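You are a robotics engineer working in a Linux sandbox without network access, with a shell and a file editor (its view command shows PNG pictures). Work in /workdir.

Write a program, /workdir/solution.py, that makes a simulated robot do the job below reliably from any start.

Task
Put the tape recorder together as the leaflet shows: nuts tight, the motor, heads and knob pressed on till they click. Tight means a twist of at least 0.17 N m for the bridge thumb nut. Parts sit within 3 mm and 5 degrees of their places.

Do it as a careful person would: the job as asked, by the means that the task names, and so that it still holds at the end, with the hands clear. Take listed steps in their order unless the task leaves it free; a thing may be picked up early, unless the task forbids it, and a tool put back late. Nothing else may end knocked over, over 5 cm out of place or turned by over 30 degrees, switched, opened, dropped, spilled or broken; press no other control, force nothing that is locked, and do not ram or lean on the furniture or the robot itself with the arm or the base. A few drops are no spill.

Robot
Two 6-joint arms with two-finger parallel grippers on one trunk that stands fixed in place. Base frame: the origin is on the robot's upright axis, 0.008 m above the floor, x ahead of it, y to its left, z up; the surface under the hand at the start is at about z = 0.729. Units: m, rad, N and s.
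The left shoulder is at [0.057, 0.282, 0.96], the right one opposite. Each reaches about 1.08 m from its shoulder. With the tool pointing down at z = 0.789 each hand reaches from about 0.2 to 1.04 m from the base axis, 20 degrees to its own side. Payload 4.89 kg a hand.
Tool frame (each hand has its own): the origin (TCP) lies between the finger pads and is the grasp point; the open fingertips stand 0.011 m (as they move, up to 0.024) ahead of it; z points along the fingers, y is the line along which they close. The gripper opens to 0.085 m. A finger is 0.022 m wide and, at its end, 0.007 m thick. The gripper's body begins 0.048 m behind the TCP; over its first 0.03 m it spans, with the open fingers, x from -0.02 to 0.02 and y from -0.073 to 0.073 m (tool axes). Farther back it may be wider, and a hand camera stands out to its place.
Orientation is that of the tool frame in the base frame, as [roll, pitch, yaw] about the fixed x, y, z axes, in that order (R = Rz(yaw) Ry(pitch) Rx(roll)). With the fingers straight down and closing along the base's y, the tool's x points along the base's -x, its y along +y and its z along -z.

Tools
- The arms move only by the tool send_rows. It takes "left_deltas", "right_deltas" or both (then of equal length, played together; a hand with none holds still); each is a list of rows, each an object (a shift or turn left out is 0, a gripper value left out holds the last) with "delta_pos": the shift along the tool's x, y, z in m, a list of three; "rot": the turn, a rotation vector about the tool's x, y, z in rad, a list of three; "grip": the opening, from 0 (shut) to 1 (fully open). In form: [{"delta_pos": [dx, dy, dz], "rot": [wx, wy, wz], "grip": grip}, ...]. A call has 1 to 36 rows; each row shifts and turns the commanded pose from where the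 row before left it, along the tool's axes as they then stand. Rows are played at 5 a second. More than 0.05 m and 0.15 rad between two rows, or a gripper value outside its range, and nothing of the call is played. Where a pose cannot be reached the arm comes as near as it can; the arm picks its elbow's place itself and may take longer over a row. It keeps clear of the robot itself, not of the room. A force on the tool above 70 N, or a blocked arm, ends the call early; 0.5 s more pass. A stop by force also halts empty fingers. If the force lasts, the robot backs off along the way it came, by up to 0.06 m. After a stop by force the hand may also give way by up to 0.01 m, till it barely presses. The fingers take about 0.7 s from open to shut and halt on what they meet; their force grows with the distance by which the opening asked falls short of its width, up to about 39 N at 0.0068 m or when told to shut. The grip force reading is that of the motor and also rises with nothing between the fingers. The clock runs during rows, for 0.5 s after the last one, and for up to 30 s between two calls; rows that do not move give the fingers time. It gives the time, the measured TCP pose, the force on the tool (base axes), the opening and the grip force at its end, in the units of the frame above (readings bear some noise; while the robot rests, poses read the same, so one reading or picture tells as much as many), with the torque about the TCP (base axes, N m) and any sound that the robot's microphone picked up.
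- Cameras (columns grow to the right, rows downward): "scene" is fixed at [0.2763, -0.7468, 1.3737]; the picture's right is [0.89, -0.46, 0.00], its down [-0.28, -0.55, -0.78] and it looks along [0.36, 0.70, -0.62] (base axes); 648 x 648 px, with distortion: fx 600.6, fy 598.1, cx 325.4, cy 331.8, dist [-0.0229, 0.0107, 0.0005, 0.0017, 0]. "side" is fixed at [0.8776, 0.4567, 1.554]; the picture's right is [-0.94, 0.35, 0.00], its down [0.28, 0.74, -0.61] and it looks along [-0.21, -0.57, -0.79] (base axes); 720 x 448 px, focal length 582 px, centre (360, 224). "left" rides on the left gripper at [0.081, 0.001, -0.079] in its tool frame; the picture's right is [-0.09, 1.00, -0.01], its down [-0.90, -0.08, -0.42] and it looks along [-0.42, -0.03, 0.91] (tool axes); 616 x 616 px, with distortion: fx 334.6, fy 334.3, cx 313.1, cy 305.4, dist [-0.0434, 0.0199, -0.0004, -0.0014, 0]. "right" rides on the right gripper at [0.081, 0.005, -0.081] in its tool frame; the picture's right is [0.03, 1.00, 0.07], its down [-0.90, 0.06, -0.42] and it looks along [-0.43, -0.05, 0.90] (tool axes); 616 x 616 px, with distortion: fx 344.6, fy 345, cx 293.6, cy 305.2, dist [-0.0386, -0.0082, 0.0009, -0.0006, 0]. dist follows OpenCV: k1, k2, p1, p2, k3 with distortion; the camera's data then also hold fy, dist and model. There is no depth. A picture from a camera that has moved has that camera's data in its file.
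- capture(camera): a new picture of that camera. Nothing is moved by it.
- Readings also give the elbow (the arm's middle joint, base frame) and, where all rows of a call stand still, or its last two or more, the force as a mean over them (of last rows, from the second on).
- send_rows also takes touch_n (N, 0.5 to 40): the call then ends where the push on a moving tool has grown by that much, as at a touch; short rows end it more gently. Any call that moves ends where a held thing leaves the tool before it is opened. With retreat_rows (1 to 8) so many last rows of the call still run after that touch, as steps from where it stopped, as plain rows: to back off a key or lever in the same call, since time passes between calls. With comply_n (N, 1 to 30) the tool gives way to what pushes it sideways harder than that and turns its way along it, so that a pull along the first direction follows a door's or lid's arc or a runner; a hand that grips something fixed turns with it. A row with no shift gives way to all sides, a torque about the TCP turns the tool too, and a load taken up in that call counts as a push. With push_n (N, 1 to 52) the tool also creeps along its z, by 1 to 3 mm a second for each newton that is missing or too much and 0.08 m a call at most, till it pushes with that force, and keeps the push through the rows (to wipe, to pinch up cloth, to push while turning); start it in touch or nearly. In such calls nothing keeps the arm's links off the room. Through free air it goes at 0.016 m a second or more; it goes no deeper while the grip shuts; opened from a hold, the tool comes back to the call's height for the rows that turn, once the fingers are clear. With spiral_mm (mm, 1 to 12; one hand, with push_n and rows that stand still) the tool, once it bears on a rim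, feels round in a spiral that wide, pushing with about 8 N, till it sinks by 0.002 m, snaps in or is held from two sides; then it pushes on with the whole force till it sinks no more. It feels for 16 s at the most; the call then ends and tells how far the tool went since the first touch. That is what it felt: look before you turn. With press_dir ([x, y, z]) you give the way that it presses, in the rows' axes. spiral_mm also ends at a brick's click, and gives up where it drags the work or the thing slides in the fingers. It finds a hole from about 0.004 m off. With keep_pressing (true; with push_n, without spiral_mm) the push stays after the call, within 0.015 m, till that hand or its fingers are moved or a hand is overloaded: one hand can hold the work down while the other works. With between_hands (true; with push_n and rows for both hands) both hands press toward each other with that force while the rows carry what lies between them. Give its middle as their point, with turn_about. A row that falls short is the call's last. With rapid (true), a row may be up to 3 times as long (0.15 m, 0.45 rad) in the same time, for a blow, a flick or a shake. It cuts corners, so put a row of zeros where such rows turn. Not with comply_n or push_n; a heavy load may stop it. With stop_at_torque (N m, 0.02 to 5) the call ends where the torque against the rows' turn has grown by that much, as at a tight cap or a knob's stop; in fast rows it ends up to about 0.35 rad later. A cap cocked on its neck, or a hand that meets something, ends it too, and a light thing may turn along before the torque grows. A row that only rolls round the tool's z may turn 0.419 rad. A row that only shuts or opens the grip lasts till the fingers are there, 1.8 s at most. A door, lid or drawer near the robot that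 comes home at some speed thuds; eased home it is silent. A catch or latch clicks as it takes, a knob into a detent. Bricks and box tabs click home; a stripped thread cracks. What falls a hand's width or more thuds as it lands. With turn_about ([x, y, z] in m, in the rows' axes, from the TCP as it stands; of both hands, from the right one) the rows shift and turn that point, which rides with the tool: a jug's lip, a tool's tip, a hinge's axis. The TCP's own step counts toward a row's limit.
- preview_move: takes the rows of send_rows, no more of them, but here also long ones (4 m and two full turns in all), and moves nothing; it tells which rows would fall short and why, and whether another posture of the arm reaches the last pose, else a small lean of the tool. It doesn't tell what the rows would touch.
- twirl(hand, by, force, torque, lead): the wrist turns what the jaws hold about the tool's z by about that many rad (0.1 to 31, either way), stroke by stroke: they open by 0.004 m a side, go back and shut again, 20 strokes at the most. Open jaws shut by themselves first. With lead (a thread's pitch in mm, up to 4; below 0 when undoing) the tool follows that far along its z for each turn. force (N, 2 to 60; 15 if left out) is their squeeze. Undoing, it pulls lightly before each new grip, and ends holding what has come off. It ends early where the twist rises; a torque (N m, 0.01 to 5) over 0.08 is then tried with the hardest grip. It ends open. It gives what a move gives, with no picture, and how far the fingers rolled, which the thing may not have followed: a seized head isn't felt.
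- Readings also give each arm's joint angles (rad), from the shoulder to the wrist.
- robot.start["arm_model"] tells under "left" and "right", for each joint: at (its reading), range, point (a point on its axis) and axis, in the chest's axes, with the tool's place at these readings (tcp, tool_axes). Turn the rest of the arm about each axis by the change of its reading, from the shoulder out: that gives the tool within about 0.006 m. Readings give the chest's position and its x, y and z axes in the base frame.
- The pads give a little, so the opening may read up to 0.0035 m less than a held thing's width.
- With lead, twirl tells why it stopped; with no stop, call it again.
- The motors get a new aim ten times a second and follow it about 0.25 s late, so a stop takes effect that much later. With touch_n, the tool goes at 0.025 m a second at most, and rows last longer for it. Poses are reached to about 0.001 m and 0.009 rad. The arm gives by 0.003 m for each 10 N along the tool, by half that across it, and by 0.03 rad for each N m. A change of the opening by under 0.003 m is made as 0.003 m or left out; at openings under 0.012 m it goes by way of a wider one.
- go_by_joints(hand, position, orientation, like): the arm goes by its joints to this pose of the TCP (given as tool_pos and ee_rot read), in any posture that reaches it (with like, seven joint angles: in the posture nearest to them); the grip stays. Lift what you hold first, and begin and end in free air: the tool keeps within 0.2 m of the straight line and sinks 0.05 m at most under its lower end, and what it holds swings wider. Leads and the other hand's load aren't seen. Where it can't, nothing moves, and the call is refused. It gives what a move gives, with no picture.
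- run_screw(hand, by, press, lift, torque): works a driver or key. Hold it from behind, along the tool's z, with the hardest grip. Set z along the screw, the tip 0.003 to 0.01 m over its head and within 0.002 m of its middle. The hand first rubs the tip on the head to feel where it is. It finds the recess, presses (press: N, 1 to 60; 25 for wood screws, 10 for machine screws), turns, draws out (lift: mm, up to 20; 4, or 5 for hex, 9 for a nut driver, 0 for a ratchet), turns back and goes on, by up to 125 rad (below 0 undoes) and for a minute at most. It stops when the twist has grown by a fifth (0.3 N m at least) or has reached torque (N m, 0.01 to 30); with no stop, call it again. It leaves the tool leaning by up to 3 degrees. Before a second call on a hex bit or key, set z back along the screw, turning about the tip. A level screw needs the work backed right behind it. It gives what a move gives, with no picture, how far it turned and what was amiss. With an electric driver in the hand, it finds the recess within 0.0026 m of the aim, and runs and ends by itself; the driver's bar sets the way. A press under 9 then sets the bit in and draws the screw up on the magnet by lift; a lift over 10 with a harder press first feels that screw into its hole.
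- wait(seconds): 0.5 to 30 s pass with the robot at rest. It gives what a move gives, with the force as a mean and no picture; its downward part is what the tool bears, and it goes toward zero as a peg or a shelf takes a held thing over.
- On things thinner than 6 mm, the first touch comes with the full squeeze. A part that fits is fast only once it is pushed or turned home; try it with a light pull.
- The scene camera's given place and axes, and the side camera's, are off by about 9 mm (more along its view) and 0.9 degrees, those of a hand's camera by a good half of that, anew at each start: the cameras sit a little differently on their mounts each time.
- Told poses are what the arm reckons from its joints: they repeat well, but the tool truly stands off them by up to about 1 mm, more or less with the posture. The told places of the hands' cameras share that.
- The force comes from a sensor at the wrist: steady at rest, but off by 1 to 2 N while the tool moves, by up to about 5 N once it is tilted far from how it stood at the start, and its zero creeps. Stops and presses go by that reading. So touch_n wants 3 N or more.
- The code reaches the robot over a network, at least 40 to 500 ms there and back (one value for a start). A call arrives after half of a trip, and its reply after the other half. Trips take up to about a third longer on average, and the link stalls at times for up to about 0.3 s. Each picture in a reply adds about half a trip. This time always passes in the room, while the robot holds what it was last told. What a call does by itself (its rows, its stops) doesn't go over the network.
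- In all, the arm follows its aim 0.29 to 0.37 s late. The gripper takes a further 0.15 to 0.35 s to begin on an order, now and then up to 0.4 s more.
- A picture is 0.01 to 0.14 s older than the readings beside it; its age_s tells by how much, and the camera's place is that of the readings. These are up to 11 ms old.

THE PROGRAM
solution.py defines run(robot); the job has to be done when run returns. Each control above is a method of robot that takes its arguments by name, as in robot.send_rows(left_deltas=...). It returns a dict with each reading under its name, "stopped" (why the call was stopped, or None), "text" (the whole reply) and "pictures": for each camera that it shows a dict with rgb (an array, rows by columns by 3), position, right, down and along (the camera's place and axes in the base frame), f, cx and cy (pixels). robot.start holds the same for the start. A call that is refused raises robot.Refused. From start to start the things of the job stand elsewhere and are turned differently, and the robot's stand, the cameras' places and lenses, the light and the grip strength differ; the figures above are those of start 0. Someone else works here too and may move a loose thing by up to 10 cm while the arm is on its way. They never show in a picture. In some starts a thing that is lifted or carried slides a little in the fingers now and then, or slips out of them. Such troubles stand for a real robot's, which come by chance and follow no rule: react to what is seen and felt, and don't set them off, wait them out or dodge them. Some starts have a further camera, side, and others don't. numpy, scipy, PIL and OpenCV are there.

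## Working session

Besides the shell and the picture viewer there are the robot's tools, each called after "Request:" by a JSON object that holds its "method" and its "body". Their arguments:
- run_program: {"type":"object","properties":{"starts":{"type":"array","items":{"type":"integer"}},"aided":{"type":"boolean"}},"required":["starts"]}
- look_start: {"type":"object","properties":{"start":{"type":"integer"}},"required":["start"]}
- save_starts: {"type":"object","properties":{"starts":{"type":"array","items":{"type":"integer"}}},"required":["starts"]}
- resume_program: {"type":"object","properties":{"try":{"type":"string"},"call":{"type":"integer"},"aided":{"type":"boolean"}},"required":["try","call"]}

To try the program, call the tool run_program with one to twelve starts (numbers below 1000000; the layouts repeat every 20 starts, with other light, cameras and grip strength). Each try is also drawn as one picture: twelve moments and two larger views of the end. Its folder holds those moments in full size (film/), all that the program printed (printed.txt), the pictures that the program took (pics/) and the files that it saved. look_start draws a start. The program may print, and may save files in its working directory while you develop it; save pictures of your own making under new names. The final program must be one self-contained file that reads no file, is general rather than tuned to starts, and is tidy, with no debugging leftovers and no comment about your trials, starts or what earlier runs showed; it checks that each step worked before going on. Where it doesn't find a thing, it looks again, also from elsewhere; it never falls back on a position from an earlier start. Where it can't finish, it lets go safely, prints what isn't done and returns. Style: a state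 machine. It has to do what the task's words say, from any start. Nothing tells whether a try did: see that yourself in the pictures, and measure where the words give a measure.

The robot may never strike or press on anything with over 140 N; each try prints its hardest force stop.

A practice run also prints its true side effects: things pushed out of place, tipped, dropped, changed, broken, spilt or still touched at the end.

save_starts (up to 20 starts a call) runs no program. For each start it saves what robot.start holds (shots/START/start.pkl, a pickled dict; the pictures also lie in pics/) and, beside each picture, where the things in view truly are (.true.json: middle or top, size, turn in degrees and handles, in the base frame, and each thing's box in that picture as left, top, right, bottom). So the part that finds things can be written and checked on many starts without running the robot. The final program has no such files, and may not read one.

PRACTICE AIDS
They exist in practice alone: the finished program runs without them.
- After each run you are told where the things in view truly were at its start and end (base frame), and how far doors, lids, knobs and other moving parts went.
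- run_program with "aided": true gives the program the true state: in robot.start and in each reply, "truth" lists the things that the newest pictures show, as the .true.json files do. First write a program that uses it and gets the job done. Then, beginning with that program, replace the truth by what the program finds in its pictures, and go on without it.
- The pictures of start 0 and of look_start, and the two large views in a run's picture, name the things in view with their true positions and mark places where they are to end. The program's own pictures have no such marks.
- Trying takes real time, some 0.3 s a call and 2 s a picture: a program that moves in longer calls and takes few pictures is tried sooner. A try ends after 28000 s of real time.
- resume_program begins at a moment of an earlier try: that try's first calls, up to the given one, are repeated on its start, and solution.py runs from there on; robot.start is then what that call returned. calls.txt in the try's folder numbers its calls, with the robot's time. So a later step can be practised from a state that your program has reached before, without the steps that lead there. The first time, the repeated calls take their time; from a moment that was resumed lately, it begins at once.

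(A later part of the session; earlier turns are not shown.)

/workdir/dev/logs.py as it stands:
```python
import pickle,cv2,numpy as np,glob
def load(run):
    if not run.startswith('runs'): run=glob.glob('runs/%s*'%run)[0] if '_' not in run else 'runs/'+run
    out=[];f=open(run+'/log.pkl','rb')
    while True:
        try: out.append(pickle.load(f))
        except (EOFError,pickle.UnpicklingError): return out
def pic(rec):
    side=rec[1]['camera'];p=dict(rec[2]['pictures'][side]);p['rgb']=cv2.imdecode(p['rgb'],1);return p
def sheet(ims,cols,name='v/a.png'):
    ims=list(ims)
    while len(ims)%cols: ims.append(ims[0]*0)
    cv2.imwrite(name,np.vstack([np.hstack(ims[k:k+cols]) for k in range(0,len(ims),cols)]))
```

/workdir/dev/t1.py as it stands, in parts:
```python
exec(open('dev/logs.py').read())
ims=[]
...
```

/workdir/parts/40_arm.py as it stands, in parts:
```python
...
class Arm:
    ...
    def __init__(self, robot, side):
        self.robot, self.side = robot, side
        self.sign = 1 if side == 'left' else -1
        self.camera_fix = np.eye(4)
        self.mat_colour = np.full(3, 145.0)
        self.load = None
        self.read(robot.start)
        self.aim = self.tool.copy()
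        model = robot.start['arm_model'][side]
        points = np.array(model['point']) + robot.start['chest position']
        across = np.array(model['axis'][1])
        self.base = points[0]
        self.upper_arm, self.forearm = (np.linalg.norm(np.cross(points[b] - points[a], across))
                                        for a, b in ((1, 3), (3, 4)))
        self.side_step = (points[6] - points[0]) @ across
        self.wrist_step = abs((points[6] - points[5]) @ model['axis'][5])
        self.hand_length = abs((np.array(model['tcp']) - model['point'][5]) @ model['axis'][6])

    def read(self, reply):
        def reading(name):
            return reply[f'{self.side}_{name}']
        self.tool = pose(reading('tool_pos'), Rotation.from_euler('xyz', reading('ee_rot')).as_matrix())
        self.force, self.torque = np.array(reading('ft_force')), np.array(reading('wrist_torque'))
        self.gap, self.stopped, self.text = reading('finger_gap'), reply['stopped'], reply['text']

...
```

```bash
cd /workdir && cat > dev/t5.py <<'E'
exec(open('dev/logs.py').read())
import collections,re
keys=collections.Counter();st=collections.Counter();ex=collections.Counter()
for r in('008','009','010','011','012','013'):
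    for n,k,rep in load(r):
        keys.update(rep.keys());st[re.sub(r'[-\d.]+','#',str(rep.get('stopped')))]+=1
        for l in rep.get('text','').split('\n'):
            if not l.startswith(('left_','right_','chest','time:')): ex[re.sub(r'[-\d.]+','#',l)[:230]]+=1
        if 'heard' in rep: h=rep['heard']
print(keys);print(st);print(*ex.most_common(30),sep='\n')
try: print(repr(h))
except: pass
print(load('013')[0][2]['arm_model']['left'])
E
python dev/t5.py
```

```text
Counter({'stopped': 642, 'text': 642, 'truth': 642, 'pictures': 642, 'time': 515, 'left_tool_pos': 515, 'left_ee_rot': 515, 'left_ft_force': 515, 'left_wrist_torque': 515, 'left_finger_gap': 515, 'left_finger_force': 515, 'left_joint angles': 515, 'left_elbow': 515, 'right_tool_pos': 515, 'right_ee_rot': 515, 'right_ft_force': 515, 'right_wrist_torque': 515, 'right_finger_gap': 515, 'right_finger_force': 515, 'right_joint angles': 515, 'right_elbow': 515, 'chest position': 515, 'chest axes': 515, "right joints allow a turn about the tool's z of": 219, 'left_mean force': 217, 'right_mean force': 217, "left joints allow a turn about the tool's z of": 212, 'taken': 127, 'fingers rolled': 11, 'strokes': 11, 'stopped in row 3 (left hand)': 9, 'stopped in row 3 (right hand)': 8, 'arm_model': 6, 'the left tool went since the first touch': 4, 'the right tool went since the first touch': 4, 'stopped in row 11 (left hand)': 4, 'stopped in row 9 (left hand)': 3, 'stopped in row 11 (right hand)': 3, 'stopped in row 9 (right hand)': 3, 'stopped in row 6 (left hand)': 2, 'stopped in row 10 (left hand)': 2, 'heard': 2, 'stopped in row 8 (left hand)': 2, 'stopped in row 8 (right hand)': 2, 'stopped in row 10 (right hand)': 2, 'stopped in row 5 (right hand)': 2, 'stopped in row 6 (right hand)': 2, 'left hand out of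 reach, approached as far as the arm can': 1, 'stopped in row 13 (right hand)': 1, 'stopped in row 16 (right hand)': 1, 'stopped in row 4 (right hand)': 1, 'stopped in row 7 (right hand)': 1})
Counter({'None': 592, "stopped in row # (left hand): the force on the tool changed by as much as was asked; the commanded pose now lies on the row's line, as far along as the tool got": 16, "stopped in row # (right hand): the force on the tool changed by as much as was asked; the commanded pose now lies on the row's line, as far along as the tool got": 15, 'stopped in row # (right hand): the torque grew by the amount asked; the commanded pose is now the measured one': 9, 'stopped in row # (left hand): it sank and bears again, or is held from two sides; the commanded pose is now the measured one': 3, 'stopped in row # (right hand): it sank and bears again, or is held from two sides; the commanded pose is now the measured one': 2, 'stopped in row # (left hand): the torque grew by the amount asked; the commanded pose is now the measured one': 2, 'stopped in row # (left hand): the held thing left the tool; the commanded pose is now the measured one': 1, 'the jaws are shut, and hold nothing': 1, 'the grip shut on nothing': 1})
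("right joints allow a turn about the tool's z of: [#, #]", 219)
("left joints allow a turn about the tool's z of: [#, #]", 212)
('taken', 127)
("stopped in row # (left hand): the force on the tool changed by as much as was asked; the commanded pose now lies on the row's line, as far along as the tool got", 16)
("stopped in row # (right hand): the force on the tool changed by as much as was asked; the commanded pose now lies on the row's line, as far along as the tool got", 15)
('fingers rolled: #', 11)
('strokes: #', 11)
('stopped in row # (right hand): the torque grew by the amount asked; the commanded pose is now the measured one', 9)
('the left tool went since the first touch: [#, #, #]', 4)
('the right tool went since the first touch: [#, #, #]', 4)
('stopped in row # (left hand): it sank and bears again, or is held from two sides; the commanded pose is now the measured one', 3)
('stopped in row # (right hand): it sank and bears again, or is held from two sides; the commanded pose is now the measured one', 2)
('heard: snap', 2)
('stopped in row # (left hand): the torque grew by the amount asked; the commanded pose is now the measured one', 2)
('stopped in row # (left hand): the held thing left the tool; the commanded pose is now the measured one', 1)
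('left hand out of reach, approached as far as the arm can: row # (row #: joint # at its end (# is at the shoulder); short by # m and # rad)', 1)
('stopped: the jaws are shut, and hold nothing', 1)
('stopped: the grip shut on nothing', 1)
'snap'
{'at': [0.02059, 0.25569, 0.0, 1.69873, 1.95512, 1.57115, 0.0199], 'range': [[-2.96706, 2.96706], [-1.65806, 1.95477], [0.0, 0.0], [0.03491, 2.86234], [-1.15192, 4.76475], [-2.96706, 2.96706], [-3.05433, 3.05433]], 'point': [[0.06, 0.42, 0.0], [0.0572, 0.282, 0.0], [0.0572, 0.282, 0.0], [0.1673, 0.4108, 0.4112], [0.5308, 0.4033, 0.2645], [0.5281, 0.2763, 0.2645], [0.6282, 0.2743, 0.1645]], 'axis': [[0.0, 0.0, -1.0], [0.0206, 0.9998, 0.0], [0.0, 0.0, 0.0], [0.0206, 0.9998, 0.0], [-0.0206, -0.9998, 0.0], [0.9998, -0.0206, 0.0007], [-0.0007, -0.0004, 1.0]], 'slides': [False, False, False, False, False, False, False], 'tcp': [0.6283, 0.2744, 0.0225], 'tool_axes': [[-1.0, 0.0006, -0.0007], [0.0006, 1.0, 0.0004], [0.0007, 0.0004, -1.0]]}
```

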